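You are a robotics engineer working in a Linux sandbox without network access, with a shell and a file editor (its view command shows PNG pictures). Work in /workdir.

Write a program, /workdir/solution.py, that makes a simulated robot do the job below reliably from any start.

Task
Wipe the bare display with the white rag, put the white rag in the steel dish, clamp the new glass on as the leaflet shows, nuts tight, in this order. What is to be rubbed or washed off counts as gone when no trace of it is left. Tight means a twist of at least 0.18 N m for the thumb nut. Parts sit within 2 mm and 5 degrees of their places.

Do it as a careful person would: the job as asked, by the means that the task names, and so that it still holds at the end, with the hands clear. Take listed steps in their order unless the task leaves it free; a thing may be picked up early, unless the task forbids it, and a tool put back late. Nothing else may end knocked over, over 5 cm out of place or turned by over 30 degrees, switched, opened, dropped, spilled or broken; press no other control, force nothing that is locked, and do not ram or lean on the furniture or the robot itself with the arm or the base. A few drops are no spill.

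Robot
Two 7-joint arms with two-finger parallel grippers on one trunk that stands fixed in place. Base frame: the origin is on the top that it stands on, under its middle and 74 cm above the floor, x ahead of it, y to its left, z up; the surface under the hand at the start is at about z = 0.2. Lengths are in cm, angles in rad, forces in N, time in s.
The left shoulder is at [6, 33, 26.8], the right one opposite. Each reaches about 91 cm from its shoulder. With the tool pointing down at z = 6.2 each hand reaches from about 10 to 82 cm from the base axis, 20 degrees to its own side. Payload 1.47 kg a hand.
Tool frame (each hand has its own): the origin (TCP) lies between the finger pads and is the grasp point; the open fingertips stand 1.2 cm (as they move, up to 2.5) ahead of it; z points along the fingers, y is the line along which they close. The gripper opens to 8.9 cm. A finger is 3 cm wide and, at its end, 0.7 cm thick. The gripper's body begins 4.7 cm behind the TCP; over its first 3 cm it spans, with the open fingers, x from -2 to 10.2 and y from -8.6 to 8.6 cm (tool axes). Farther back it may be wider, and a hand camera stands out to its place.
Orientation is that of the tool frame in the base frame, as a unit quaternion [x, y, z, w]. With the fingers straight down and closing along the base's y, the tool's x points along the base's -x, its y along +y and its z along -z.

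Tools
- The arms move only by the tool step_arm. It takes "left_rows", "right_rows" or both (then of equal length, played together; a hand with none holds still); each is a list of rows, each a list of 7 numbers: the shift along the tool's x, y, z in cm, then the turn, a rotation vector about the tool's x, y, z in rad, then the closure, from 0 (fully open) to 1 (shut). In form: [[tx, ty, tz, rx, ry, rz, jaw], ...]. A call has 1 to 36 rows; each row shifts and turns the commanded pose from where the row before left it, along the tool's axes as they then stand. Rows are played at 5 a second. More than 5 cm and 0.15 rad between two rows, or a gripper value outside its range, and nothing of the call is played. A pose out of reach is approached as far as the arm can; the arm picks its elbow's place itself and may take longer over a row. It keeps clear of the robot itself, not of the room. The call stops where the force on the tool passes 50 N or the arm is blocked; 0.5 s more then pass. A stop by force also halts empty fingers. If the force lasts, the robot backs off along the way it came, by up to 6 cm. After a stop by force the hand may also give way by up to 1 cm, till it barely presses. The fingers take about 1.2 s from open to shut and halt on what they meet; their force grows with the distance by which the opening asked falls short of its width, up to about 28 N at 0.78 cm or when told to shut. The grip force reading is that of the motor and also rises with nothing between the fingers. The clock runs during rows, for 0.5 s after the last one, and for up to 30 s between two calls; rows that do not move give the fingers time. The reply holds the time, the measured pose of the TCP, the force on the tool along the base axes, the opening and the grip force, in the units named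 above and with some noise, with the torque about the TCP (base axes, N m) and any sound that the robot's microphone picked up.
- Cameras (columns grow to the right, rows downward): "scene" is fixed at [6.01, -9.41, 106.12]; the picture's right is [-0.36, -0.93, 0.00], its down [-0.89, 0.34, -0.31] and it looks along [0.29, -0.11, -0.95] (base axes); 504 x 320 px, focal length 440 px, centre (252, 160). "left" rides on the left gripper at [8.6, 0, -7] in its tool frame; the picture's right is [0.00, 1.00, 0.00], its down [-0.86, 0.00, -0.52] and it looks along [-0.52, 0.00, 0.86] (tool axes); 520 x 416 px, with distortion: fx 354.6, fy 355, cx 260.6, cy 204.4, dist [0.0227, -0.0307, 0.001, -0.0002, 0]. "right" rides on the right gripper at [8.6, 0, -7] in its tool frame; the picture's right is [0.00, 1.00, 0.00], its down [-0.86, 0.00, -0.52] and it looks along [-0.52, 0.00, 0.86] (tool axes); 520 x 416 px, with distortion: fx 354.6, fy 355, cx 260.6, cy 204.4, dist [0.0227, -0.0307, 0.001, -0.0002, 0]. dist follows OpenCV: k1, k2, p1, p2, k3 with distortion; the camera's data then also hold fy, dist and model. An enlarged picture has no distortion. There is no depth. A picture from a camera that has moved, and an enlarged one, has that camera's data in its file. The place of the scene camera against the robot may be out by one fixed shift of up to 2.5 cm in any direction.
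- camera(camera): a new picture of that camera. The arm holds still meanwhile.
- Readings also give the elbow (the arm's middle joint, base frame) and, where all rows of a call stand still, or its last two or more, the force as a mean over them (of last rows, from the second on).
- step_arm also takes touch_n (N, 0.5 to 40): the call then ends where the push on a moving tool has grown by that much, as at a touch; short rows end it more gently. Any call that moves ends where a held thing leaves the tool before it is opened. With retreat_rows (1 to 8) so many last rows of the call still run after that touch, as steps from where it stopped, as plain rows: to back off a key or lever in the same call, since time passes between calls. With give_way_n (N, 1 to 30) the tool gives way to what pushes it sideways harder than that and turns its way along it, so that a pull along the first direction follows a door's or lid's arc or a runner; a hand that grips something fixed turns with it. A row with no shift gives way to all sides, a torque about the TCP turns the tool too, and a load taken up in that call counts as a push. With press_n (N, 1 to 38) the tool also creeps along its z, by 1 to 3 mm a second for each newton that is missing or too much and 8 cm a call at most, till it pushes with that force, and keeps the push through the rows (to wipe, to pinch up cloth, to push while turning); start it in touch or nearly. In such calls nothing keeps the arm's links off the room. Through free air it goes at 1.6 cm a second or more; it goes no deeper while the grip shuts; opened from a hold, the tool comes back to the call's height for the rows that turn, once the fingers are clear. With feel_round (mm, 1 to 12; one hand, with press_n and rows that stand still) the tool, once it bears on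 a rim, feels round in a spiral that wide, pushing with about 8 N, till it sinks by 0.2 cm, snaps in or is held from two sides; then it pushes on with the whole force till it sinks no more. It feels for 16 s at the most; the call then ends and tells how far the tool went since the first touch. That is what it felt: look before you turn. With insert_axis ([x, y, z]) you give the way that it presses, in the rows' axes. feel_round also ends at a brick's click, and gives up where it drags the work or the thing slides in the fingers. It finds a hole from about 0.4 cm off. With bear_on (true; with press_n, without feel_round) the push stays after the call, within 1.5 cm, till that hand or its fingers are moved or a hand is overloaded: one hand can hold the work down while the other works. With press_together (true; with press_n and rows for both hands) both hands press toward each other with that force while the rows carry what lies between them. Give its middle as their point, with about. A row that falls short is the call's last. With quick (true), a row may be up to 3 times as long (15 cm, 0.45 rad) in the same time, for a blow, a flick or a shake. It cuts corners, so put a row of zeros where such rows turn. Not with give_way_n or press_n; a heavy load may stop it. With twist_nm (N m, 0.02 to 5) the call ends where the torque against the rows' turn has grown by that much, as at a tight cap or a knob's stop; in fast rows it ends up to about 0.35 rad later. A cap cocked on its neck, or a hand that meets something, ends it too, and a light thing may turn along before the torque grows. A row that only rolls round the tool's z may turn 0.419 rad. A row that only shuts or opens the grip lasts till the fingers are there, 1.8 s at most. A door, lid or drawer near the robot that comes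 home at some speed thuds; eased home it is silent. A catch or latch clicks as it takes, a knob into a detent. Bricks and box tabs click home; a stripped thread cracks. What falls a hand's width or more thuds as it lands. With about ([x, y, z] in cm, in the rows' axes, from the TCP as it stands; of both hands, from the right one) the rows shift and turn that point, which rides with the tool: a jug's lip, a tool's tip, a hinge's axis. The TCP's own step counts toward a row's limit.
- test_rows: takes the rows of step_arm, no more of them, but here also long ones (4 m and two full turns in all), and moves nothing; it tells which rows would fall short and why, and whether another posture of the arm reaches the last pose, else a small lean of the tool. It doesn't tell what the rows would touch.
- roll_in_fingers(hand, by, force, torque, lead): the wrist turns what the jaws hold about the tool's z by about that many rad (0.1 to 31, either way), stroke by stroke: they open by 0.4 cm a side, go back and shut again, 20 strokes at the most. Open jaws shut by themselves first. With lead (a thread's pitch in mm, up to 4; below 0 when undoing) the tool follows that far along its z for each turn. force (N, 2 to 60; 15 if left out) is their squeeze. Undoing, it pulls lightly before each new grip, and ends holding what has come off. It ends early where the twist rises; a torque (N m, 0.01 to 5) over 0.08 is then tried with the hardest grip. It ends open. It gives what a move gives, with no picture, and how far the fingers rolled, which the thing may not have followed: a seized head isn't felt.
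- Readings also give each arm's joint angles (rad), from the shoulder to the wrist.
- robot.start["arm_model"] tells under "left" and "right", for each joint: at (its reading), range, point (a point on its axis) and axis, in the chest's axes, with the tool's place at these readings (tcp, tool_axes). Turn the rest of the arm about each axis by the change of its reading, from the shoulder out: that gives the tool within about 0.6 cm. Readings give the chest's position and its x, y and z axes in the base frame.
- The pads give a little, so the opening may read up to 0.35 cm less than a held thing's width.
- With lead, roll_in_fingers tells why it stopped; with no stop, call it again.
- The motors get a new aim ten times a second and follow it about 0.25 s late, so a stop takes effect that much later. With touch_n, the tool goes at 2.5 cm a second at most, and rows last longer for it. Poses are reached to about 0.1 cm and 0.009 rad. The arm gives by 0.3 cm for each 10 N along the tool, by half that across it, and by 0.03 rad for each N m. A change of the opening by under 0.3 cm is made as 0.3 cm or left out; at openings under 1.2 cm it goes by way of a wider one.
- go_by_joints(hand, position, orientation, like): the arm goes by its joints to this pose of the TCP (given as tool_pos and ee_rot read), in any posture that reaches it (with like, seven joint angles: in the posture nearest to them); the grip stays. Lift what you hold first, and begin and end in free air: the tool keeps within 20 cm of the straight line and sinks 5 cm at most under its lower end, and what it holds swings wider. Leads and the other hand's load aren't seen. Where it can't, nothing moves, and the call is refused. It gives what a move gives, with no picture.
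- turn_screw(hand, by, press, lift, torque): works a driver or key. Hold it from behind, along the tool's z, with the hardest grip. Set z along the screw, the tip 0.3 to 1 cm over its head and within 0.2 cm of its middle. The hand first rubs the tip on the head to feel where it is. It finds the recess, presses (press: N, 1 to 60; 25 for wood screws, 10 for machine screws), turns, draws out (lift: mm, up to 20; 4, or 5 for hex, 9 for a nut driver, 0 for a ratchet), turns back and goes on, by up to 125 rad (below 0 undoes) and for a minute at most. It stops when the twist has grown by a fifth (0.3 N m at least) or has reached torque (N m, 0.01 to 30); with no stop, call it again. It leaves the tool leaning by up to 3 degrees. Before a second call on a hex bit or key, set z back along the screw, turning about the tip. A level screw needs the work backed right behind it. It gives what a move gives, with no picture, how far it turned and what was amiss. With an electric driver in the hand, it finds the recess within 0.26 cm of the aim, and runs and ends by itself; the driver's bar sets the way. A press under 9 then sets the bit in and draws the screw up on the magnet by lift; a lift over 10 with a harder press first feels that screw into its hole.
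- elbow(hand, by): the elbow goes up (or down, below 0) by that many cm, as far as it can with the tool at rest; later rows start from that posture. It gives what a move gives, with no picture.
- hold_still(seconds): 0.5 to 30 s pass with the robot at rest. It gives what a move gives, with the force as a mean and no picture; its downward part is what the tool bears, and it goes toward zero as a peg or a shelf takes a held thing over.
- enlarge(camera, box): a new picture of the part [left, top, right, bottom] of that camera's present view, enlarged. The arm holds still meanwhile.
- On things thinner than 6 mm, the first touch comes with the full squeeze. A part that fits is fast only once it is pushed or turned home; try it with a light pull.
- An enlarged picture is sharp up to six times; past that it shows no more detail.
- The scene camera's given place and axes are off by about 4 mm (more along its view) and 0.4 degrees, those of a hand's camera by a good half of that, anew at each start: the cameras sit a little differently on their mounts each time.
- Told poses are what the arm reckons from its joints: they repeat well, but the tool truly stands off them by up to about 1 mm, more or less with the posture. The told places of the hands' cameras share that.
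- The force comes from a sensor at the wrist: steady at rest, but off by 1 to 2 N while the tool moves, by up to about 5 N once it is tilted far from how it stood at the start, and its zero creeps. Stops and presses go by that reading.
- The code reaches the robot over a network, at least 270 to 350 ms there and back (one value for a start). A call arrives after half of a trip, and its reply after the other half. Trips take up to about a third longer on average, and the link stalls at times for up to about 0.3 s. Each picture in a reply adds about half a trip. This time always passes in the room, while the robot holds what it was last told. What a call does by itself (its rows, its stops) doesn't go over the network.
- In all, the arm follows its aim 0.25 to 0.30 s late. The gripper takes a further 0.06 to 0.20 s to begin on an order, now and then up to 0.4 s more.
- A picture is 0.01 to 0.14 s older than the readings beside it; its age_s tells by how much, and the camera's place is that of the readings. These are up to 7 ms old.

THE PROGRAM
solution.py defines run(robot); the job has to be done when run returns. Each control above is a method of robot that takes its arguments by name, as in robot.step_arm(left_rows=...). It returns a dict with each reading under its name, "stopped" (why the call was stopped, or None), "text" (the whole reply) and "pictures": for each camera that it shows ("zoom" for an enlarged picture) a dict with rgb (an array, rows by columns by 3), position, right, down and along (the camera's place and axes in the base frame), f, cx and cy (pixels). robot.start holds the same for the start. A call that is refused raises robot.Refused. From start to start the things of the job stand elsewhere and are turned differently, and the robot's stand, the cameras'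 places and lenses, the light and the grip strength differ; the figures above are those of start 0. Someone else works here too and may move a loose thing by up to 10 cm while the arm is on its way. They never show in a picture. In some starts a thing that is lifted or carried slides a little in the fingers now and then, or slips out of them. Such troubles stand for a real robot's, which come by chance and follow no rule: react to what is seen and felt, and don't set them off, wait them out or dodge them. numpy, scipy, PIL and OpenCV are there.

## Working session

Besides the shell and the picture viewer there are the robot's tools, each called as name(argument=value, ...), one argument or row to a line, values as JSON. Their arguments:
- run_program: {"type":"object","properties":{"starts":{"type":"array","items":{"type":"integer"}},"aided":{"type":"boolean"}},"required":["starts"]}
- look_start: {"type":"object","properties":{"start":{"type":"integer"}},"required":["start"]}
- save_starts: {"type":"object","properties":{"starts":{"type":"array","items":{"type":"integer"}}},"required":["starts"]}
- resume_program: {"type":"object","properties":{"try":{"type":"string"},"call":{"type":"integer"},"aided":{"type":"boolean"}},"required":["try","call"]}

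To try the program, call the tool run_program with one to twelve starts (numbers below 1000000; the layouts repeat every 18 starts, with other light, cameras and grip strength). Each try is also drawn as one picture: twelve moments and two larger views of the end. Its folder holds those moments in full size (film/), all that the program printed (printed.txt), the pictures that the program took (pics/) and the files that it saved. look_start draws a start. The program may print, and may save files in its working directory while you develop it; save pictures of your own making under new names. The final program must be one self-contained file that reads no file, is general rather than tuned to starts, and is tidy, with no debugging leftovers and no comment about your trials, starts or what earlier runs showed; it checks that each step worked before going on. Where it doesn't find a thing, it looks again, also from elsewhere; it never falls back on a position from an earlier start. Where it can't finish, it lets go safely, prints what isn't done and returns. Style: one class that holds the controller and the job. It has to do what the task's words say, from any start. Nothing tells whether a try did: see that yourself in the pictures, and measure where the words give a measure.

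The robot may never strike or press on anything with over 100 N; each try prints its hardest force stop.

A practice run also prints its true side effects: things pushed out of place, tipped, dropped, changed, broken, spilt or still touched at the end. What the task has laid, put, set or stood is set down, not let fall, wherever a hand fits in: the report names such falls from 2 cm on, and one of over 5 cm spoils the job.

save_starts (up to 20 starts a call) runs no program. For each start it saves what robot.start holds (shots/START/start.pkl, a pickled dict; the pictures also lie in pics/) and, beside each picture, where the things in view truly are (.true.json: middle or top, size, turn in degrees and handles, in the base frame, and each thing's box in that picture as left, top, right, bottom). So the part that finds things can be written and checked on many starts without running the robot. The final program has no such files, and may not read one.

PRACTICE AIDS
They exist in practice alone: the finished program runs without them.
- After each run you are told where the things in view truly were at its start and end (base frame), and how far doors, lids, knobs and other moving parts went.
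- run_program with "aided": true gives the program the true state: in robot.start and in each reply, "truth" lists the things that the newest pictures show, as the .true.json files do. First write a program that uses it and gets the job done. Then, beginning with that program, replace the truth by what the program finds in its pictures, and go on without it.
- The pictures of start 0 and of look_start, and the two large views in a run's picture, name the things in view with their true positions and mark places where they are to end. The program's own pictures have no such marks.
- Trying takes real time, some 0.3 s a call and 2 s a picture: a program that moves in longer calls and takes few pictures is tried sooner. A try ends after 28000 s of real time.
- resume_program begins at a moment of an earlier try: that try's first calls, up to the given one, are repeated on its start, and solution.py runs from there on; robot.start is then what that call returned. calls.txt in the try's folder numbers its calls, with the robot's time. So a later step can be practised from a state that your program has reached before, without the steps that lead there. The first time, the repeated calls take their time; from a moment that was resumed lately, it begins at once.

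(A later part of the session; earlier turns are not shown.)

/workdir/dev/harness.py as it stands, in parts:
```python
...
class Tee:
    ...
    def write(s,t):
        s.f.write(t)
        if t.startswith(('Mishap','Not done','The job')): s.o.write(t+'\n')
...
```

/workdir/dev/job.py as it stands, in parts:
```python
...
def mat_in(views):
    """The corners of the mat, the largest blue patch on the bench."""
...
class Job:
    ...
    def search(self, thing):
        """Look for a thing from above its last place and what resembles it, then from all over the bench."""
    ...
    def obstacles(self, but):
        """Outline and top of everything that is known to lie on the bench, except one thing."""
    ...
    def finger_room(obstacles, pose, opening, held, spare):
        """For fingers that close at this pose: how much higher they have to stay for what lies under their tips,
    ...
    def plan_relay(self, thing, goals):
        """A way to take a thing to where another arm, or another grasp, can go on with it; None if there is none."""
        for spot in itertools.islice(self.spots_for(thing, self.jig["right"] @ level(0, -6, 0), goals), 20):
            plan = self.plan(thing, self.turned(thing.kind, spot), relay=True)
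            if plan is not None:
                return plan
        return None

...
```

```bash
cd /workdir && cat src/f_handle.py src/g_job.py
```

```text
    # ------------------------------------------------------------------ handling

    def fetch(self, thing, goals):
        """Get a thing into a hand that can take it to one of the goals; returns that arm."""
        for _ in range(8):
            arm = next(((hand, self.style(hand)) for hand in HANDS if self.load[hand] is thing), None)
            if arm is not None:
                if self.best_goal(arm, thing, goals)[1] > 0:
                    return arm
                self.put_aside(arm, goals)
            plan = self.plan(thing, goals)
            if plan is None or plan.merit < 0:
                plans = [plan for plan in (plan, self.plan_relay(thing, goals)) if plan is not None]
                if not plans:
                    raise RuntimeError(f"the {thing.kind.name} is out of reach")
                plan = max(plans, key=lambda plan: plan.merit)
            self.park("left" if plan.arm[0] == "right" else "right")
            self.rise(plan.arm[0])
            self.grip(plan.arm[0], plan.opening)
            self.go(plan.arm, at_height(plan.pose, HOVER))
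            if self.still_there(thing, self.look(plan.arm[0])):
                self.take(thing, plan)
                if plan.relay:
                    self.put_aside(plan.arm, goals)
            else:
                thing.failed, thing.misses = [], 0
        raise RuntimeError(f"the {thing.kind.name} could not be taken up")

    def spots_for(self, thing, near, goals=None):
        """Where a thing can be set down: on the rest that it came from, or on a free spot, the nearest first.

        If goals are given, only places from which it can be taken to one of them count.
        """
        spots = [thing.origin] if thing.kind.rests > MAT and thing.origin is not None else []
        for spot in spots + self.free_spots(thing, near)[:100]:
            trial = Record(**{**vars(thing), "pose": spot, "upset": False, "failed": [], "misses": 0})
            if goals is None or self.plan(trial, goals) is not None:
                yield spot

    def plan_relay(self, thing, goals):
        """A way to take a thing to where another arm, or another grasp, can go on with it; None if there is none."""
        for spot in itertools.islice(self.spots_for(thing, self.jig["right"] @ level(0, -6, 0), goals), 20):
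            plan = self.plan(thing, self.turned(thing.kind, spot), relay=True)
            if plan is not None:
                return plan
        return None

    @staticmethod
    def turned(kind, pose):
        """The pose and its turned forms that take the same room."""
        turns = (0, 4) if kind.period else (0, 4, 2, 6, 1, 3, 5, 7)
        return [pose @ level(0, 0, 0, turn * np.pi / 4) for turn in turns]

    def take(self, thing, plan):
        """Grip a thing that lies under the hand and lift it."""
        hand, kind = plan.arm[0], thing.kind
        base = self.lying(thing)
        pose = base @ plan.grasp
        swing = fingertip(kind.held) - fingertip(plan.opening)
        self.slide(hand, at_height(pose, HOVER - 0.5))
        touched = (self.lower(hand, pose[2, 3] + kind.size[2] + 0.8, step=0.5)
                   or self.lower(hand, pose[2, 3] - plan.feel * (swing + 0.5)))
        if touched or self.tool(hand)[2, 3] > pose[2, 3] + 0.3:
            highest, pose = pose[2, 3] + plan.spare + 0.15, lifted(self.aim[hand], swing - 0.05)
            if pose[2, 3] > highest:
                thing.failed.append(plan.grasp)
                thing.upset = True
                raise RuntimeError(f"the fingers met something at the {kind.name}")
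        if touched or plan.feel:
            self.slide(hand, pose)
        width = self.grip(hand, kind.held - kind.squeeze)
        if not -0.4 < width - kind.held < (2.0 if kind.soft else 0.3):
            thing.failed.append(plan.grasp)
            thing.upset, thing.misses = True, thing.misses + (width < kind.held)
            self.grip(hand, plan.opening)
            raise RuntimeError(f"the fingers did not close on the {kind.name}")
        thing.in_hand, thing.upset, self.load[hand] = plan.in_hand, False, thing
        thing.origin = base if thing.origin is None else thing.origin
        self.rise(hand)
        if not kind.soft:
            self.check_hold(hand)

    def check_hold(self, hand):
        """See how the load sits in the fingers; returns its pose. One that hangs askew is a mishap."""
        thing, view = self.load[hand], self.look(hand)
        seen = held_pose(view, thing.kind.squeezed or thing.kind, view.tool @ thing.in_hand)
        if seen.support < 0.45:
            raise RuntimeError(f"the {thing.kind.name} does not sit well in the fingers")
        upright = view.tool @ inverse(flat(view.tool) @ frame(turn=(np.pi, 0, 0)))
        lean = tilt_of(inverse(view.tool) @ seen.pose)
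        if lean < min(0.04, 0.25 / thing.kind.size[0]):
            seen.pose = frame(seen.pose[:3, 3], turn_of(upright @ flat(seen.pose)))
        thing.in_hand = inverse(view.tool) @ seen.pose
        if lean > 0.1:
            raise RuntimeError(f"the {thing.kind.name} hangs askew in the fingers")
        return seen.pose

    def release(self, hand, opening=None):
        """Open the fingers, note where the load stays, and draw the hand up."""
        thing, self.load[hand] = self.load[hand], None
        thing.pose = flat(self.tool(hand) @ thing.in_hand)
        self.grip(hand, min(opening or thing.kind.size[1] + 1.0, FULL_OPENING))
        self.rise(hand)

    def set_down(self, hand):
        """Lower the load till it is borne, and let go."""
        thing = self.load[hand]
        ground = self.aim[hand][2, 3] - (self.aim[hand] @ thing.in_hand)[2, 3]
        if not self.lower(hand, ground + 3.0, step=0.4):
            self.lower(hand, min(ground, fingertip(self.width(hand))) - 0.4)
        self.release(hand)
        thing.pose = at_height(thing.pose, max(MAT, thing.pose[2, 3] - (0.0 if thing.pose[2, 3] > 1.0 else 1.0)))

    def put_aside(self, arm, goals=None):
        """Set the load down out of the way; if goals are given, where it can be taken to one of them."""
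        hand, thing = arm[0], self.load[arm[0]]
        flip = frame(turn=(np.pi, 0, 0))
        upright = Record(kind=thing.kind, in_hand=flip @ flat(flip @ thing.in_hand))
        for spot in self.spots_for(thing, self.jig["right"] @ level(0, -6, 0) if goals else self.tool(hand), goals):
            poses = self.turned(thing.kind, spot)
            best, room = self.best_goal(arm, upright, poses)
            if room > 0.5 and self.travel(arm, at_height(poses[best] @ inverse(upright.in_hand), HOVER)):
                break
        self.set_down(hand)

    def insert(self, arm, goal):
        """Lower the load into its place on the jig, feeling for the way in if it bears on a rim."""
        hand, thing = arm[0], self.load[arm[0]]
        kind = thing.kind

        def seated():
            return (self.tool(hand) @ thing.in_hand)[2, 3] < kind.home

        self.go(arm, at_height(goal @ inverse(thing.in_hand), HOVER))
        above = at_height(goal, kind.entry + 0.5)
        for _ in range(3):
            self.slide(hand, above @ inverse(thing.in_hand), step=0.5, touch_n=5)
            for _ in range(3):
                pose = self.check_hold(hand)
                self.slide(hand, above @ inverse(pose) @ self.aim[hand], step=0.5, touch_n=5)
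                if np.linalg.norm(pose[:3, 3] - above[:3, 3]) < 0.5:
                    break
            self.lower(hand, self.aim[hand][2, 3] - (above[2, 3] - kind.seat) - 0.5)
            if not seated():
                still = self.rows(hand, self.aim[hand], self.aim[hand], 1.0) * 3
                self.call("step_arm", **{hand + "_rows": still}, press_n=8, feel_round=3)
                self.aim[hand] = self.tool(hand)
            if seated():
                return
            self.slide(hand, lifted(self.aim[hand], above[2, 3] - (self.tool(hand) @ thing.in_hand)[2, 3]))
        raise RuntimeError(f"the {kind.name} does not go into its place")

    def sits_at(self, thing, hand, goal):
        """Whether a picture from where the hand is shows the thing in its place."""
        kind = thing.kind
        seen = fit([self.look(hand)], kind, goal, (0.3, 0.3, 0.2, 0.03, 0.03, 0.03))
        off = inverse(goal) @ seen.pose
        if seen.support < 0.5:
            return False
        thing.pose = seen.pose
        return np.hypot(*off[:2, 3]) < 0.25 and abs(off[2, 3]) < 0.35 and tilt_of(off) * kind.size[0] < 0.45

    # ------------------------------------------------------------------ the job

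    def over_face(self, arm, display, aside):
        """With the rag in the hand, go to where the camera sees the display's whole face."""
        poses = [at_height(self.lying(display), 21.0) @ pointing_down(0, 0, 0, turn) @ frame((-2.2, aside, 0))
                 for turn in (0.0, np.pi)]
        self.go(arm, max(poses, key=lambda pose: min(self.room_at(arm, pose, 1.0), 3.0)
                         - 0.2 * abs(wrap(heading_of(pose) - heading_of(self.aim[arm[0]])))))

    def inspect_face(self, display):
        """Take the rag to the display and look at its face from two sides; returns the arm and the face."""
        for _ in range(5):
            arm = self.fetch(self.all_of(RAG)[0], self.turned(DISPLAY, lifted(self.lying(display), DISPLAY.size[2])))
            self.over_face(arm, display, 5.5)
            first, before = self.look(arm[0]), display.pose
            self.over_face(arm, display, -5.5)
            second = self.look(arm[0])
            if self.still_there(display, second) and refound(first, DISPLAY, before).support > 0.5:
                return arm, face_of([first, second], display.pose)
        raise RuntimeError("the display could not be seen well")

    def wipe_display(self):
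        """Wipe three times, and on while a trace of the smear shows."""
        display = self.all_of(DISPLAY)[0]
        arm, face = self.inspect_face(display)
        self.smear = face if self.smear is None else self.smear
        faces = []
        for count in range(6):
            self.rub(arm, lifted(self.lying(display), DISPLAY.size[2]), count % 2)
            arm, face = self.inspect_face(display)
            faces.append(face)
            if len(faces) >= 3 and smear_left(self.smear, np.min(faces, 0)) < 0.1:
                return
        print("A trace may be left on the display.")

    def rub(self, arm, face, reverse):
        """One round of zigzag strokes over the face, from its middle to either end."""
        hand, bare = arm[0], face[2, 3] + fingertip(self.width(arm[0]))
        poses = [at_height(face, HOVER) @ pointing_down(0, 0, 0, np.pi * turn) for turn in (reverse, 1 - reverse)]
        self.go(arm, max(poses, key=lambda pose: min(self.room_at(arm, at_height(pose, bare), 1.0), 4.0)))
        if not self.lower(hand, bare + 0.3, step=0.3, force=2.5):
            raise RuntimeError("too little of the rag stands out of the fingers")
        stops = [(0.0, 0.0)]
        for end in (1, -1):
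            stops += [(end * along, across) for along in (1.6, 3.2, 3.2) for across in (1.7, -1.7)] + [(0.0, 0.0)]
        rows = [row for a, b in zip(stops, stops[1:]) for row in self.rows(hand, level(*a, 0), level(*b, 0), 0.9)]
        for first in range(0, len(rows), 24):
            stopped = self.call("step_arm", **{hand + "_rows": rows[first:first + 24]}, press_n=4)["stopped"]
            self.aim[hand] = self.tool(hand)
            if stopped or self.tool(hand)[2, 3] < bare - 0.1:
                raise RuntimeError("the rag did not glide over the display")
        self.rise(hand)

    def stow_rag(self):
        """Lay the rag into the dish, the fingers opening along it."""
        rag, dish = self.all_of(RAG)[0], self.all_of(DISH)[0]
        for _ in range(5):
            floors = self.turned(DISH, self.lying(dish) @ level(0, 0, 0.4, np.pi / 2))
            arm = self.fetch(rag, floors)
            hand, best = arm[0], self.best_goal(arm, rag, floors)[0]
            self.go(arm, at_height(floors[best] @ inverse(rag.in_hand), 18.0) @ frame((-1.5, 0, 0)))
            if self.still_there(dish, self.look(hand)):
                break
        else:
            raise RuntimeError("the dish could not be seen well")
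        self.go(arm, pointing_down(*dish.pose[:2, 3], HOVER, heading_of(self.aim[hand])))
        self.lower(hand, floors[0][2, 3] + fingertip(self.width(hand)) + 0.3, step=0.3, force=2.5)
        self.release(hand, 6.0)
        self.slide(hand, lifted(self.aim[hand], 4.0))
        view = self.look(hand)
        rag.upset = True
        if not self.spot(rag, [view], 8.0):
            self.search(rag)
        self.still_there(dish, view)
        if np.any(np.abs(inverse(dish.pose) @ rag.pose)[:2, 3] > (3.0, 2.5)):
            raise RuntimeError("the rag does not lie in the dish")

    def place_on_jig(self, thing, along, turns):
        """Put a part into its place on the jig's axis, with one of these turns."""
        def goals(hand):
            return [self.jig[hand] @ level(along, 0, thing.kind.seat, turn) for turn in turns]

        arm = self.fetch(thing, goals("right"))
        goal = goals(arm[0])[self.best_goal(arm, thing, goals(arm[0]))[0]]
        self.insert(arm, goal)
        self.release(arm[0])
        if not self.sits_at(thing, arm[0], goal):
            thing.upset = True
            raise RuntimeError(f"the {thing.kind.name} does not sit in its place")
        thing.pose = goal

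    def turn_nut(self, nut, along, turns=None):
        """Run a nut down its stud by so many turns or, without a number, till it is tight; returns the hand."""
        options = [(self.room_at(arm, pose, 4.0), arm, pose) for arm in ARMS for turn in np.arange(8) * np.pi / 4
                   for pose in [self.jig[arm[0]] @ pointing_down(along, 0, HOVER, turn)]]
        _, arm, pose = max(options, key=lambda option: min(option[0], 6.0) - 0.5 * ARMS.index(option[1]))
        hand = arm[0]
        self.park("left" if hand == "right" else "right")
        self.rise(hand)
        self.grip(hand, NUT.held + 1.2)
        self.go(arm, pose)
        if self.lower(hand, nut.pose[2, 3] + NUT.bite + fingertip(NUT.held), step=0.3):
            raise RuntimeError("the fingers met something at the nut")
        left, tight = 2 * np.pi * (turns or 9), False
        while left > 0.5 and not tight:
            reply = self.call("roll_in_fingers", hand=hand, by=min(left, 31.0), lead=STUD.pitch_mm,
                              torque=TIGHT_NUT.torque)
            self.aim[hand], self.opening[hand] = self.tool(hand), self.width(hand)
            tight = "torque" in (reply["stopped"] or "")
            if reply["stopped"] and not tight:
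                raise RuntimeError(f"the nut could not be turned: {reply['stopped']}")
            left -= max(abs(reply["fingers rolled"]), 1.0)
            nut.pose = at_height(nut.pose, max(TIGHT_NUT.seat, nut.pose[2, 3] - abs(reply["fingers rolled"]) / 20 / np.pi))
        self.rise(hand)
        if turns is None and not tight:
            raise RuntimeError("the nut does not come tight")
        return hand

    def secure_nut(self, nut, along):
        """Tighten a nut and see that it has come down onto its washer."""
        hand = self.turn_nut(nut, along)
        if not self.sits_at(nut, hand, self.jig[hand] @ level(along, 0, TIGHT_NUT.seat)):
            raise RuntimeError("the nut has not come down onto its washer")

    def recover(self):
        """After a mishap: set down what the hands hold and draw them up."""
        for hand in HANDS:
            if self.load[hand] is None and self.tool(hand)[2, 3] < HOVER - 0.5:
                self.grip(hand, min(self.width(hand) + 0.4, FULL_OPENING))
            self.rise(hand)
            if self.load[hand] is not None:
                self.put_aside((hand, self.style(hand)))

    def persist(self, step, *arguments):
        """Do a step, starting it afresh after a mishap. Returns whether it got done."""
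        for attempt in range(6):
            try:
                if attempt:
                    self.recover()
                step(*arguments)
                return True
            except (RuntimeError, self.robot.Refused) as mishap:
                print(f"Mishap: {mishap}.")
        return False

    def steps(self):
        """The job, as (what is to be done, method, arguments)."""
        yield "finding the things", self.survey
        for arm in ARMS[:2]:
            yield "measuring the jig", self.measure_jig, arm
        yield "wiping the display", self.wipe_display
        yield "putting the rag into the dish", self.stow_rag
        either_way, any_way = (0.0, np.pi), np.pi / 4 * np.array([0, 4, 2, 6, 1, 3, 5, 7])
        for kind, along, turns in ((GUIDE, -GUIDE_ALONG, [0.0]), (DISPLAY, 0, [np.pi]), (GLASS, 0, either_way),
                                   (PAD, 0, either_way), (PLATE, 0, either_way)):
            yield f"placing the {kind.name}", self.place_on_jig, self.all_of(kind)[0], along, turns
        studs = (-STUD.along, STUD.along)
        for kind in (WASHER, NUT):
            pair = sorted(self.all_of(kind), key=lambda thing: (inverse(self.jig["right"]) @ thing.pose)[0, 3])
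            for thing, along in zip(pair, studs):
                yield f"placing a {kind.name}", self.place_on_jig, thing, along, any_way
        yield "running the first nut down", self.turn_nut, pair[0], studs[0], 5
        yield "running the second nut down", self.turn_nut, pair[1], studs[1]
        for nut, along in zip(pair, studs):
            yield "tightening the nuts", self.secure_nut, nut, along

    def run(self):
        undone = next((what for what, *step in self.steps() if not self.persist(*step)), None)
        self.persist(self.recover)
        for hand in HANDS:
            self.persist(self.park, hand)
        print("The job is done." if undone is None else f"Not done: {undone}, and all that follows.")


def run(robot):
    Job(robot).run()
```

```bash
cd /workdir && cat dev/harness.py dev/build.sh dev/off.py dev/p1.py dev/ed.py; cat dev/resume.py
```

```text
import sys,pickle,time,os; sys.path.insert(0,os.path.dirname(os.path.abspath(__file__)))
from job import *
import job as J
np.set_printoptions(precision=2,suppress=True,linewidth=200)
NAMES={'rag':'white rag','dish':'steel dish','end guide':'end guide','display':'bare display','glass':'cover glass','pad':'silicone pad','pressure plate':'pressure plate','washer':'nylon washer','nut':'thumb nut'}
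def P(T): return '(%.2f %.2f %.2f %.1f° t%.1f)'%(*T[:3,3],np.degrees(heading_of(T)),np.degrees(tilt_of(T)))
class Dev(Job):
    count=0; tag='v'; skip=(); first=0; drops={}
    def __init__(s,robot):
        s.rng=np.random.default_rng(int(sum(np.asarray(p['rgb']).sum() for p in robot.start.get('pictures',{}).values()))); s.truth={}; s.t0=time.time(); s.seen=[]
        super().__init__(robot); s.note(robot.start)
    def note(s,r):
        s.seen=r.get('truth') or []
        for t in s.seen:
            c=t.get('centre') or t.get('top'); s.truth[(t['name'],)+tuple(np.round(np.array(c[:2])/4))]=t
    def true(s,kind,pose):
        c=[t for t in s.seen if t['name']==NAMES.get(kind.name) and 'centre' in t]
        if not c: return ''
        t=min(c,key=lambda t:np.hypot(*(np.array(t['centre'][:2])-pose[:2,3])))
        return 'TRUE %s %s y%s t%s'%(t['centre'][:2],t.get('foot_top_z'),t.get('yaw'),t.get('tilt'))
    def say(s,*a): print('[%6.1f|%5.0f]'%(s.state['time'],time.time()-s.t0),*a)
    def call(s,control,**a):
        try: r=super().call(control,**a)
        except s.robot.Refused as e:
            s.say('   REFUSED',control,str(e)[:200],{k:np.round(v,2).tolist() for k,v in a.items() if k in('position','like')}); raise
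        except RuntimeError:
            s.say('   LOST in',control,s.state['stopped'],[s.state[h+'_tool_pos'] for h in HANDS],[s.width(h) for h in HANDS]); raise
        if control=='go_by_joints':
            d=np.abs(s.joints(a['hand'])-a['like']).max()
            if d>0.25: s.say('   posture off',d.round(2),np.array(a['like']),s.joints(a['hand']))
        if control=='roll_in_fingers': s.say('   roll',a['hand'],a['by'],r.get('fingers rolled'),r.get('strokes'),r['stopped'],P(s.tool(a['hand'])))
        elif r['stopped'] and not('touch_n' in a and 'as much as was asked' in r['stopped']): s.say('   STOPPED',control,r['stopped'][:200])
        if 'feel_round' in a: s.say('   FELT',{k:v for k,v in r.items() if not k.startswith(('left','right','chest','text','pict','time','stopped','truth'))})
        return r
    def look(s,hand):
        v=super().look(hand); s.count+=1
        d={k:getattr(v,k) for k in('hand','tool','opening','told','focal','centre','lens','arms')}
        d.update(rgb=v.rgb.astype(np.uint8),truth=list(s.truth.values()),now=s.seen,time=s.state['time'],mount=s.mount[hand],leaflet=s.leaflet,jig=s.jig.get(hand),aim=s.aim[hand],cast=v.cast)
        d['load']=None if s.load[hand] is None else (s.load[hand].kind.name,s.load[hand].in_hand)
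        pickle.dump(d,open(f'v{s.count:03d}_{s.tag}_{sys._getframe(1).f_code.co_name}.pkl','wb'))
        return v
    def persist(s,step,*a):
        k=[x.kind.name.split()[-1] for x in a if hasattr(x,'kind')]
        s.tag=k[0] if k else step.__name__.split('_')[-1]
        s.nstep=getattr(s,'nstep',-1)+1
        if s.nstep<s.first or step.__name__ in s.skip: return True
        pickle.dump({n:getattr(s,n) for n in('things','jig','mount','cast','leaflet','mat','rest','smear','aim','opening','links','chest','state')}|{'state':{n:v for n,v in s.state.items() if n not in('pictures','text','truth')}},open(f'state{s.nstep:02d}.st','wb'))
        s.say('==',step.__name__,*k,'#%d'%s.nstep); ok=super().persist(step,*a)
        if step.__name__=='measure_jig': h=a[0][0]; s.say('  jig',P(s.jig[h]),s.mount[h][:3,3],np.degrees(turn_of(s.mount[h])))
        if step.__name__=='survey': s.say('  leaflet',s.leaflet is not None and P(s.leaflet))
        return ok
    def spot(s,thing,views,reach=None,*a,**k):
        SEEN.clear(); ok=super().spot(thing,views,reach,*a,**k)
        s.say('  spot',s.count,thing.kind.name,reach,ok,P(thing.pose) if thing.pose is not None else None,' '.join('%.2f+%.2f/%.2f'%(x.score,x.support,x.seen) for x in SEEN[:2]),[round(x.area) for x in SEEN if hasattr(x,'area')] or '',s.true(thing.kind,thing.pose) if ok and reach else ''); SEEN.clear()
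        return ok
    def take(s,thing,plan):
        s.say('  take',plan.arm,P(plan.pose),'open %.1f merit %.2f'%(plan.opening,plan.merit)); super().take(thing,plan)
        if s.rng.random()<s.drops.get(thing.kind.name.split()[-1],0) and not getattr(thing,'dropped',0):
            thing.dropped=1; h=plan.arm[0]; share=s.rng.choice([0,0,.3,.6,1.0]); p=s.tool(h).copy(); j=s.jig[h]
            p[:2,3]+=share*((j[:2,3]+s.rng.normal(0,2,2) if not thing.kind.soft else s.all_of(DISPLAY)[0].pose[:2,3])-p[:2,3])
            if share: s.travel(plan.arm,p)
            else: s.slide(h,lifted(s.aim[h],-s.rng.uniform(0,5)))
            s.say('  DROP',share,P(s.tool(h)))
            getattr(s.robot,'step_arm')(**{h+'_rows':[[0,0,0,0,0,0,max(0,1-(thing.kind.size[1]*(not thing.kind.soft)+1.5+2*thing.kind.soft)/8.89)]]}); s.robot.hold_still(seconds=0.6); s.slide(h,s.aim[h])
    def grip(s,hand,o):
        w=super().grip(hand,o)
        if w>o+0.15 or sys._getframe(1).f_code.co_name=='take': s.say('  grip',w,s.state[hand+'_grasp_force'],P(s.tool(hand)),s.state[hand+'_wrist_force'])
        return w
    def lower(s,hand,z,*a,**k):
        t=super().lower(hand,z,*a,**k); L=s.load[hand]
        if t or L: s.say('  lower to %.2f'%z,'touch' if t else 'free','%.2f'%s.tool(hand)[2,3],'part %.2f'%(s.tool(hand)@L.in_hand)[2,3] if L else '')
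        return t
    def check_hold(s,hand):
        L=s.load[hand]; before=L.in_hand
        try: return super().check_hold(hand)
        finally:
            f=HELD[-1]; s.say('  hold',s.count,P(inverse(before)@inverse(s.tool(hand))@f.raw),'%.2f/%.2f'%(f.support,f.seen),'at',P(f.raw),s.true(L.kind,f.raw))
    def sits_at(s,thing,hand,goal):
        ok=super().sits_at(thing,hand,goal); f=FITS[-1]
        s.say('  sits',s.count,ok,P(inverse(goal)@f.pose),'%.2f/%.2f'%(f.support,f.seen),s.true(thing.kind,goal)); return ok
    def inspect_face(s,d):
        arm,face=super().inspect_face(d); np.save(f'face{s.count:03d}.npy',face)
        if s.smear is not None: s.faces=getattr(s,'faces',[])+[face]; s.say('  smear %.3f %.3f'%(smear_left(s.smear,face),smear_left(s.smear,np.min(s.faces,0))))
        return arm,face
    def put_aside(s,arm,goals=None):
        t=s.load[arm[0]]; super().put_aside(arm,goals); s.say('  aside',P(t.pose))
SEEN=[];HELD=[];FITS=[]
def _wrap():
    a,b,c=J.sightings,J.held_pose,J.fit
    def sightings(*x,**k): r=a(*x,**k); SEEN.extend(r); SEEN.sort(key=lambda s:-s.score-s.support); return r
    def held_pose(*x,**k): r=b(*x,**k); r.raw=r.pose; HELD.append(r); return r
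    def fit(*x,**k): r=c(*x,**k); FITS[:]=[r]; return r
    J.sightings,J.held_pose,J.fit=sightings,held_pose,fit
class Spy:
    def __init__(s,r): s.r=r; s.job=None
    def __getattr__(s,n):
        a=getattr(s.r,n)
        if n in('camera','enlarge'):
            def f(**k):
                r=a(**k); s.job.note(r); return r
            return f
        return a
class Tee:
    def __init__(s): s.f=open('log.txt','w',buffering=1); s.o=sys.stdout; s.on=False
    def write(s,t):
        s.f.write(t)
        if t.startswith(('Mishap','Not done','The job')): s.o.write(t+'\n')
    def flush(s): pass
def make(robot,cls=Dev):
    sys.stdout=Tee(); _wrap()
    sp=Spy(robot); j=cls(sp); sp.job=j; return j
def load(f):
    d=pickle.load(open(f,'rb')); d['rgb']=d['rgb'].astype(np.float32); return Record(**d)
# build.sh [final | dev ["steps to skip"] ["{drops}"] | resume STATEFILE ["skip"] ["{drops}"]]
cd /workdir; cat src/*.py > dev/job.py
base() { cat dev/job.py; echo; echo "import sys,pickle,time,os; J=Record()"; sed -e '1,3d' -e 's/a,b,c=J.sightings,J.held_pose,J.fit/G=globals(); a,b,c=G["sightings"],G["held_pose"],G["fit"]/' -e 's/J.sightings,J.held_pose,J.fit=sightings,held_pose,fit/G.update(sightings=sightings,held_pose=held_pose,fit=fit)/' dev/harness.py; }
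case "$1" in
 final) cp dev/job.py solution.py;;
 dev) { base; echo "def run(robot):"; echo "    j=make(robot); j.skip=\"$2\".split(); j.drops=dict($3)"; echo "    j.run()"; } > solution.py;;
 resume) { base; python3 dev/resume.py "$2" "$3" "$4"; } > solution.py;;
esac
python3 -c "import ast;ast.parse(open('/workdir/solution.py').read())"
from harness import *
import glob,os
START=pickle.load(open('/workdir/shots/0/start.pkl','rb'))
class Fake:
    start=START
    class Refused(Exception): pass
KINDS={k.name:k for k in (BED,RAG,DISH,GUIDE,DISPLAY,GLASS,PAD,PLATE,WASHER,NUT)}
def offjob():
    return Job(Fake())
def dload(j,f):
    v=load(f)
    if not hasattr(v,'arms'):
        v.arms={h:(pointing_down(0,-200,0,0) if h=='right' else pointing_down(0,200,0,0),np.array([j.links[h].points[0]]+[(0,300,0)]*6,float)) for h in HANDS}
    if hasattr(v,'mount'): j.mount[v.hand]=v.mount; j.leaflet=v.leaflet; j.cast[v.hand]=v.cast
    j.load[v.hand]=Record(kind=KINDS.get(v.load[0],PAD),in_hand=v.load[1]) if v.load else None
    v.file=f
    return j.develop(v)
def truths(v,kind,now=False):
    if kind is BED:
        r=[t for t in v.truth if t['name']=='white rag'][0]['centre']; return [level(round(r[0]-10.9),round(r[1]+6.4),1.4,np.pi/2)]
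    return [level(*t['centre'][:2],np.mean(t.get('foot_top_z',[.2,2.1]))-kind.size[2]/2,np.radians(t.get('yaw',0))+(np.pi if kind is GUIDE else 0)) for t in (v.now if now else v.truth) if t['name']==NAMES[kind.name]]
def draw(v,kind,pose,im=None,sc=1):
    if im is None: im=cv2.resize(np.ascontiguousarray(np.clip(v.rgb*1.3,0,255)[...,::-1]).astype(np.uint8),None,fx=sc,fy=sc,interpolation=cv2.INTER_CUBIC)
    e=find_edges(v,kind,pose,0.05)
    for p,w,o,s in zip(project(v,apply(pose,e.points)),e.weight,e.offset,e.seen):
        cv2.circle(im,tuple(np.round(((p+.5)*sc-.5)*8).astype(int)),8,(0,255,0) if w>0.15 and abs(o)<1.2 else (0,0,255) if s else (255,0,255),-1,cv2.LINE_AA,3)
    return im
def grid(ims,cols,f='/workdir/dev/m.png'):
    ims=list(ims)
    while len(ims)%cols: ims.append(ims[0]*0)
    cv2.imwrite(f,np.vstack([np.hstack(ims[i:i+cols]) for i in range(0,len(ims),cols)]))
RUNS=sorted(glob.glob('/workdir/runs/01[78]_*'))
from off import *
for r in RUNS:
    j=offjob(); F=sorted(glob.glob(r+'/v*survey.pkl')); V=[dload(j,f) for f in F]; t0=time.time()
    it=iter(V); j.look_from=lambda *a:next(it,None)
    def nosearch(t): print('   SEARCH',t.kind.name); t.pose=truths(V[-1],t.kind)[0]
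    j.search=nosearch
    j.survey()
    L=[t for t in V[-1].truth if t['name']=='leaflet'][0]; T=level(*L['centre'][:2],0,np.radians(L['yaw']))@frame((0,-9.65,0))
    print(r[-12:],'leaflet',j.leaflet is not None and P(inverse(T)@j.leaflet),' '.join('%s %.2f'%(t.kind.name[:4],min(apart(t.pose,x) for x in truths(V[-1],t.kind))) for t in j.things),'%.0fs'%(time.time()-t0))
    jig=at_height(truths(V[-1],BED)[0],0); j.jig={'left':jig,'right':jig}
    j.state['right_joint angles']=j.posture('right','folded',pointing_down(*PARKING[ARMS[0]],0)).tolist()
    t0=time.time(); out=[]
    any_way=np.pi/4*np.array([0,4,2,6,1,3,5,7])
    todo=[(j.all_of(RAG)[0],j.turned(DISPLAY,lifted(j.lying(j.all_of(DISPLAY)[0]),.3)))]
    for k,al,tu in ((GUIDE,-GUIDE_ALONG,[0]),(DISPLAY,0,[np.pi]),(GLASS,0,[0,np.pi]),(PAD,0,[0,np.pi]),(PLATE,0,[0,np.pi]),(WASHER,0,any_way),(NUT,0,any_way)):
        ts=sorted(j.all_of(k),key=lambda t:t.pose[1,3])
        for i,t in enumerate(ts): todo.append((t,[jig@level((-9.6,9.6)[i] if len(ts)>1 else al,0,k.seat,a) for a in tu]))
    for t,goals in todo:
        p=j.plan(t,goals); rel=''
        if p is None:
            try: p=j.plan_relay(t,goals); rel='RELAY '
            except RuntimeError: out.append(t.kind.name+' NONE'); continue
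        out.append('%s%s %s%s o%.1f w%.1f g%.1f'%(rel,t.kind.name[:4],p.arm[0][0],p.arm[1][0],-p.in_hand[0,3],p.opening-t.kind.size[1],j.finger_room(j.obstacles(t),p.pose,p.opening,t.kind.held)))
        t.pose=goals[0] if t.kind is not RAG else j.all_of(DISH)[0].pose
    print('    ',' | '.join(out),'%.0fs'%(time.time()-t0))
def sub(path,*pairs):
    p='/workdir/'+path; s=open(p).read()
    for a,b in zip(pairs[::2],pairs[1::2]):
        assert s.count(a)==1,(path,s.count(a),a[:80])
        s=s.replace(a,b)
    open(p,'w').write(s)
def between(path,start,end,new):
    p='/workdir/'+path; s=open(p).read(); i=s.index(start); k=s.index(end,i) if end else len(s)
    open(p,'w').write(s[:i]+new+s[k:])
import sys,pickle,base64,zlib,os,re
f=sys.argv[1]; d=pickle.load(open(f,'rb')); t=d['state']['time']
call=[l.split()[0] for l in open(os.path.dirname(f)+'/calls.txt') if re.match(r'\d+ ',l) and abs(float(l.split()[1])-t)<0.5][-1]
print('resume call',call,'time',t,file=sys.stderr)
print(f'''
def run(robot):
    import base64,zlib
    d=pickle.loads(zlib.decompress(base64.b64decode({base64.b64encode(zlib.compress(open(f,'rb').read()))!r})))
    class R:
        start=dict(d['state'])
        def __getattr__(s,n): return getattr(robot,n)
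    j=make(R()); vars(j).update(d); j.first={int(f[-5:-3])}; j.skip={sys.argv[2].split()!r}; j.drops=dict({sys.argv[3]})
    kinds={{k.name:k for k in (BED,RAG,DISH,GUIDE,DISPLAY,GLASS,PAD,PLATE,WASHER,NUT)}}
    for t in j.things: t.kind=kinds[t.kind.name]
    j.run()
''')
```

```bash
cd /workdir && sh dev/build.sh dev && cd dev && python3 - <<'E'
s=open('p1.py').read()
s=s.replace("j.jig={'left':jig,'right':jig}","j.jig={'left':jig,'right':jig}; j.mat=mat_in(j.overview)")
s=s.replace("""            try: p=j.plan_relay(t,goals); rel='RELAY '
            except RuntimeError: out.append(t.kind.name+' NONE'); continue
""","""            p=j.plan_relay(t,goals); rel='RELAY '
            if p is None: out.append(t.kind.name+' NONE'); continue
""")
s=s.replace("""g%.1f'%(rel,t.kind.name[:4],p.arm[0][0],p.arm[1][0],-p.in_hand[0,3],p.opening-t.kind.size[1],j.finger_room(j.obstacles(t),p.pose,p.opening,t.kind.held)))""","""m%.1f%s'%(rel,t.kind.name[:4],p.arm[0][0],p.arm[1][0],-p.in_hand[0,3],p.opening-t.kind.size[1],p.merit,' FEEL' if p.feel else ''))""")
s=s.replace("RUNS:","RUNS[:int(sys.argv[1])]:")
open('p1.py','w').write(s)
E
time python3 p1.py 14
```

```text
/017_start13 leaflet (0.53 0.26 0.00 -1.0° t0.0) jig 0.30 dish 0.29 rag 0.22 disp 0.33 glas 0.32 end  0.12 pad 0.13 pres 0.32 wash 0.17 wash 0.20 nut 0.33 nut 0.26 9s
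     rag rf o-0.0 w1.4 m4.2 | end  rf o0.0 w1.4 m4.2 | disp lu o-0.0 w1.4 m3.8 | glas lu o0.0 w1.4 m4.0 | pad rf o-0.0 w1.4 m4.1 | pres rf o2.4 w1.4 m2.6 | wash rf o-0.0 w1.4 m3.8 FEEL | wash rf o0.0 w1.4 m3.8 FEEL | nut lu o0.0 w1.4 m4.1 | nut lu o0.0 w1.4 m4.2 1s
s/017_start7 leaflet (0.15 0.34 0.00 -1.0° t0.0) jig 0.16 dish 0.16 rag 0.22 disp 0.16 glas 0.18 end  0.42 pad 0.35 pres 0.46 wash 0.34 wash 0.23 nut 0.24 nut 0.62 9s
     rag rf o-0.0 w1.4 m4.2 | end  rf o-0.0 w1.4 m4.2 | disp lu o0.0 w1.4 m4.2 | glas rf o0.0 w1.4 m4.1 | pad rf o-0.0 w1.4 m4.2 | pres rf o-7.0 w1.4 m-1.9 FEEL | wash rf o0.0 w1.4 m3.8 FEEL | wash rf o0.0 w1.4 m3.8 FEEL | nut rf o-0.0 w1.4 m4.2 | nut rf o0.0 w1.4 m4.2 1s
s/018_start0 leaflet (-0.22 0.03 0.00 0.0° t0.0) jig 0.11 dish 0.20 rag 0.32 disp 0.03 glas 0.02 end  0.88 pad 0.17 pres 0.23 wash 0.24 wash 0.35 nut 0.07 nut 0.07 9s
     rag rf o0.0 w1.4 m4.2 | end  rf o0.0 w1.4 m4.1 | disp lu o0.0 w1.4 m4.2 | glas lu o-0.0 w1.4 m4.2 | pad rf o-0.0 w1.4 m4.2 | pres rf o2.4 w1.4 m2.7 | wash rf o0.0 w1.4 m3.8 FEEL | wash rf o0.0 w1.4 m3.8 FEEL | nut lu o0.0 w1.4 m4.2 | nut rf o0.0 w1.4 m4.2 1s
s/018_start1 leaflet (0.28 0.10 0.00 -1.0° t0.0) jig 0.11 dish 0.01 rag 0.41 disp 0.16 glas 0.13 end  0.17 pad 0.16 pres 0.20 wash 0.13 wash 0.17 nut 0.13 nut 0.18 9s
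     rag rf o-0.0 w1.4 m4.2 | end  rf o0.0 w1.4 m4.0 | disp lu o0.0 w1.4 m4.2 | glas lu o-0.0 w1.4 m4.2 | pad rf o-0.0 w1.4 m4.2 | pres rf o-2.4 w1.4 m1.1 FEEL | wash rf o0.0 w1.4 m3.8 FEEL | wash rf o-0.0 w1.4 m3.1 FEEL | nut rf o-0.0 w1.4 m4.2 | nut lu o0.0 w1.4 m4.2 1s
/018_start12 leaflet (1.10 0.06 0.00 1.0° t0.0) jig 0.23 dish 0.18 rag 0.41 disp 0.23 glas 0.32 end  0.15 pad 0.14 pres 0.14 wash 0.20 wash 0.15 nut 0.15 nut 0.15 10s
     rag lu o0.0 w1.4 m4.2 | end  rf o0.0 w1.4 m4.2 | disp lu o0.0 w1.4 m4.0 | glas lu o0.0 w1.4 m4.1 | pad rf o-0.0 w1.4 m4.2 | pres rf o2.4 w1.4 m2.9 | wash rf o0.0 w1.4 m3.8 FEEL | wash lu o-0.0 w1.4 m3.8 FEEL | nut lu o-0.0 w1.4 m4.2 | nut rf o-0.0 w1.4 m4.2 1s
   SEARCH nut
/018_start14 leaflet (0.02 0.64 0.00 -0.0° t0.0) jig 0.16 dish 0.19 rag 0.64 disp 0.09 glas 0.07 end  0.44 pad 0.48 pres 0.58 wash 0.46 wash 0.09 nut 0.32 nut 0.00 10s
     rag lu o0.0 w1.4 m4.2 | end  rf o-0.0 w1.4 m4.1 | disp lu o0.0 w1.4 m4.1 | glas lu o0.0 w1.4 m4.1 | pad rf o-0.0 w1.4 m4.1 | pres rf o-2.4 w1.4 m2.0 | wash rf o0.0 w1.4 m3.8 FEEL | wash lu o-0.7 w1.4 m2.2 FEEL | nut lu o0.0 w1.4 m4.1 | nut lu o0.0 w1.4 m4.2 1s
/018_start15 leaflet (0.30 0.40 0.00 1.0° t0.0) jig 0.06 dish 0.09 rag 0.51 disp 0.05 glas 0.10 end  0.12 pad 0.23 pres 0.28 wash 0.18 wash 0.23 nut 0.09 nut 0.08 9s
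     rag rf o-0.0 w1.4 m4.2 | end  rf o0.0 w1.4 m4.1 | disp lu o0.0 w1.4 m4.2 | glas lu o-0.0 w1.4 m4.2 | pad rf o-0.0 w1.4 m4.1 | pres rf o2.4 w1.4 m3.0 | wash rf o-0.0 w1.4 m1.4 FEEL | wash rf o0.0 w1.4 m3.8 FEEL | nut lu o0.0 w1.4 m4.2 | nut lu o-0.0 w1.4 m3.9 1s
/018_start17 leaflet (0.32 0.47 0.00 0.0° t0.0) jig 0.27 dish 0.38 rag 0.85 disp 0.40 glas 0.31 end  0.23 pad 0.48 pres 0.42 wash 0.52 wash 0.48 nut 0.30 nut 0.38 9s
     rag rf o0.0 w1.4 m4.2 | end  rf o-0.0 w1.4 m4.0 | disp lu o-0.0 w1.4 m3.9 | glas rf o-0.0 w1.4 m4.2 | pad rf o-0.0 w1.4 m4.1 | pres rf o2.4 w1.4 m2.7 | wash rf o-0.0 w1.4 m3.8 FEEL | wash rf o0.0 w1.4 m3.8 FEEL | nut rf o0.7 w1.4 m2.3 | nut lu o0.0 w1.4 m4.2 1s
s/018_start2 leaflet (-0.44 0.33 0.00 -2.0° t0.0) jig 0.22 dish 0.14 rag 0.63 disp 0.12 glas 0.21 end  0.24 pad 0.26 pres 0.43 wash 0.36 wash 0.39 nut 0.36 nut 0.14 9s
     rag rf o-0.0 w1.4 m4.2 | end  rf o-0.0 w1.4 m4.1 | disp lu o0.0 w1.4 m4.2 | glas lu o0.0 w1.4 m4.2 | pad rf o-0.0 w1.4 m4.2 | pres rf o2.4 w1.4 m2.9 | wash rf o0.0 w1.4 m3.8 FEEL | wash rf o0.0 w1.4 m3.7 FEEL | nut lu o0.0 w1.4 m4.0 | nut lu o0.0 w1.4 m4.2 1s
s/018_start5 leaflet (0.95 0.57 0.00 0.0° t0.0) jig 0.23 dish 0.16 rag 0.50 disp 0.38 glas 0.20 end  0.15 pad 0.20 pres 0.29 wash 0.25 wash 0.34 nut 0.24 nut 0.18 10s
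     rag rf o-0.0 w1.4 m4.2 | end  rf o-0.0 w1.4 m4.1 | disp lu o-0.0 w1.4 m3.9 | glas lu o-0.0 w1.4 m4.2 | pad rf o-0.0 w1.4 m4.1 | pres rf o2.4 w1.4 m1.9 FEEL | wash rf o-0.7 w1.4 m2.6 FEEL | wash lu o-0.0 w1.4 m3.8 FEEL | nut rf o0.0 w1.4 m4.2 | nut lu o-0.0 w1.4 m4.2 1s
s/018_start6 leaflet (0.53 0.22 0.00 -0.0° t0.0) jig 0.29 dish 0.29 rag 0.54 disp 0.24 glas 0.16 end  0.09 pad 0.24 pres 0.24 wash 0.28 wash 0.20 nut 0.16 nut 0.18 9s
     rag rf o0.0 w1.4 m4.2 | end  rf o-0.0 w1.4 m3.4 | disp lu o-0.0 w1.4 m3.8 | glas lu o0.0 w1.4 m4.1 | pad rf o-0.0 w1.4 m4.1 | pres rf o2.4 w1.4 m3.0 | wash rf o0.0 w1.4 m3.8 FEEL | wash rf o0.0 w1.4 m3.8 FEEL | nut lu o-0.0 w1.4 m4.2 | nut lu o-0.0 w1.4 m4.2 1s
s/018_start8 leaflet (0.76 -0.04 0.00 1.0° t0.0) jig 0.23 dish 0.20 rag 0.42 disp 0.28 glas 0.27 end  0.35 pad 0.29 pres 0.30 wash 0.30 wash 0.36 nut 0.19 nut 0.20 9s
     rag rf o-0.0 w1.4 m4.2 | end  rf o-0.0 w1.4 m4.0 | disp lu o-0.0 w1.4 m3.9 | glas lu o-0.0 w1.4 m4.2 | pad rf o0.0 w1.4 m4.1 | pres rf o2.4 w1.4 m2.0 FEEL | wash rf o0.0 w1.4 m3.8 FEEL | wash rf o0.0 w1.4 m3.8 FEEL | nut lu o0.0 w1.4 m4.1 | nut rf o-0.0 w1.4 m4.2 1s
real	2m7.205s
user	2m7.752s
sys	0m0.488s
```

```bash
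cd /workdir && python3 - <<'E'
import re,glob,collections,numpy as np
d=collections.defaultdict(list)
for f in glob.glob('runs/02[246]_*/log.txt'):
    for l in open(f):
        m=re.search(r'spot (\d+) ([a-z ]+) (\S+) True \(.*?\) (\S+)\+(\S+)/(\S+)',l)
        if m: d[m[2],m[3]=='None'].append((float(m[4]),float(m[5])))
for k in sorted(d):
    a=np.array(d[k]); print(k,len(a),'score',np.percentile(a[:,0],[0,5,50]).round(2),'support',np.percentile(a[:,1],[0,5,20,50]).round(2))
E
grep -h "take" runs/021_start7/log.txt runs/022_start115/log.txt runs/024_start133/log.txt | head -40; grep -h "dish" runs/02[24]*/log.txt | grep -v "None" | grep -v " 1.0 True" | head
```

```text
('dish', False) 48 score [0.7  0.74 0.82] support [0.65 0.67 0.82 0.88]
('dish', True) 36 score [0.7  0.74 0.84] support [0.44 0.45 0.57 0.68]
('display', False) 200 score [0.23 0.27 0.65] support [0.22 0.46 0.8  0.91]
('display', True) 36 score [0.47 0.48 0.68] support [0.53 0.7  0.79 0.88]
('end guide', False) 47 score [0.7  0.74 0.87] support [0.71 0.85 0.89 0.93]
('end guide', True) 36 score [0.7  0.74 0.84] support [0.77 0.82 0.89 0.94]
('glass', False) 99 score [0.56 0.68 0.82] support [0.75 0.77 0.79 0.94]
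('glass', True) 36 score [0.74 0.75 0.81] support [0.85 0.86 1.   1.  ]
('jig', True) 36 score [0.71 0.76 0.84] support [0.94 1.   1.   1.  ]
('nut', False) 118 score [0.62 0.83 0.9 ] support [0.29 0.4  0.44 0.54]
('nut', True) 84 score [0.59 0.64 0.88] support [0.42 0.48 0.66 0.75]
('pad', False) 77 score [0.76 0.81 0.83] support [0.61 0.7  0.71 0.73]
('pad', True) 36 score [0.79 0.81 0.88] support [0.68 0.82 1.   1.  ]
('pressure plate', False) 46 score [0.47 0.52 0.76] support [0.65 0.82 0.89 0.95]
('pressure plate', True) 36 score [0.73 0.75 0.84] support [0.84 0.86 0.92 0.97]
('rag', False) 56 score [0.99 0.99 0.99] support [0.77 0.82 0.86 0.89]
('rag', True) 36 score [0.94 0.94 0.97] support [0.88 0.89 0.9  0.92]
('washer', False) 75 score [0.67 0.91 0.97] support [0.75 0.76 0.83 0.88]
('washer', True) 72 score [0.76 0.78 0.85] support [0.71 0.74 0.79 0.83]
[  82.8|  126]   take ('left', 'upright') (38.70 -21.06 3.28 -90.0° t0.0) open 6.8 merit 4.18
[ 177.1|  566]   take ('right', 'folded') (23.00 -54.76 2.39 43.7° t0.0) open 8.2 merit 3.83
[ 209.2|  611]   take ('right', 'folded') (29.47 9.35 3.32 -154.4° t0.0) open 7.1 merit 4.09
[ 240.1|  650]   take ('right', 'folded') (25.26 19.44 3.36 -156.5° t0.0) open 7.1 merit 4.10
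[ 255.0|  667]   take ('right', 'folded') (25.28 19.20 3.36 -156.6° t0.0) open 7.1 merit 4.20
[ 270.7|  684]   take ('right', 'folded') (25.31 19.08 3.36 -156.8° t0.0) open 7.1 merit 4.20
[ 285.8|  700]   take ('right', 'folded') (25.33 19.04 3.36 -156.8° t0.0) open 7.1 merit 4.20
[ 300.8|  717]   take ('right', 'folded') (25.35 19.06 3.36 -156.8° t0.0) open 7.1 merit 4.20
[ 315.6|  733]   take ('right', 'folded') (25.38 18.97 3.36 -156.9° t0.0) open 7.1 merit 4.20
[  78.3|  115]   take ('left', 'upright') (39.00 -21.50 3.28 -75.0° t0.0) open 6.8 merit 4.19
[ 292.4| 1262]   take ('right', 'folded') (23.08 -54.90 2.39 43.9° t0.0) open 8.2 merit 3.83
[ 322.9| 1306]   take ('right', 'folded') (29.49 9.32 3.26 -156.6° t0.0) open 7.1 merit 4.10
[ 352.9| 1345]   take ('right', 'folded') (25.66 19.25 3.17 -156.3° t0.0) open 7.1 merit -14.44
[ 381.7| 1381]   take ('right', 'folded') (38.74 -32.57 2.52 -115.4° t0.0) open 6.9 merit 4.18
[ 410.3| 1419]   take ('right', 'folded') (19.49 -28.46 2.61 92.1° t0.0) open 5.7 merit -3.53
[ 426.4| 1434]   take ('right', 'folded') (19.48 -27.12 2.51 92.4° t0.0) open 5.7 merit -7.85
[ 441.7| 1448]   take ('right', 'folded') (19.46 -27.13 2.51 92.5° t0.0) open 5.7 merit -7.77
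[ 456.8| 1463]   take ('right', 'folded') (19.45 -27.12 2.51 92.5° t0.0) open 5.7 merit -7.72
[ 471.7| 1477]   take ('right', 'folded') (19.46 -27.12 2.51 92.5° t0.0) open 5.7 merit -7.75
[ 487.0| 1493]   take ('right', 'folded') (19.45 -27.11 2.51 92.5° t0.0) open 5.7 merit -7.73
[  82.4|  135]   take ('left', 'upright') (38.86 -20.64 3.28 -75.0° t0.0) open 6.8 merit 4.20
[ 217.1|  862]   take ('right', 'folded') (23.20 -55.50 2.39 44.3° t0.0) open 8.2 merit 3.83
[ 247.3|  911]   take ('right', 'folded') (29.49 9.13 3.26 -156.5° t0.0) open 7.1 merit 4.10
[ 276.6|  957]   take ('right', 'folded') (24.56 19.11 3.17 -156.5° t0.0) open 7.1 merit 4.10
[ 305.7| 1004]   take ('right', 'folded') (38.80 -33.21 2.52 -115.0° t0.0) open 6.9 merit 4.17
[ 333.5| 1053]   take ('right', 'folded') (20.00 -40.11 2.61 92.0° t0.0) open 6.4 merit -0.40
[ 378.7| 1138]   take ('right', 'folded') (31.90 -50.06 2.77 45.0° t0.0) open 3.4 merit 4.19
[ 411.0| 1185]   take ('right', 'folded') (44.46 -45.45 2.77 75.0° t0.0) open 3.4 merit 4.19
[ 441.3| 1236]   take ('right', 'folded') (32.80 0.11 2.98 90.0° t0.0) open 4.1 merit 4.19
[ 470.3| 1288]   take ('right', 'folded') (41.09 7.17 2.98 150.0° t0.0) open 4.1 merit 4.19
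```

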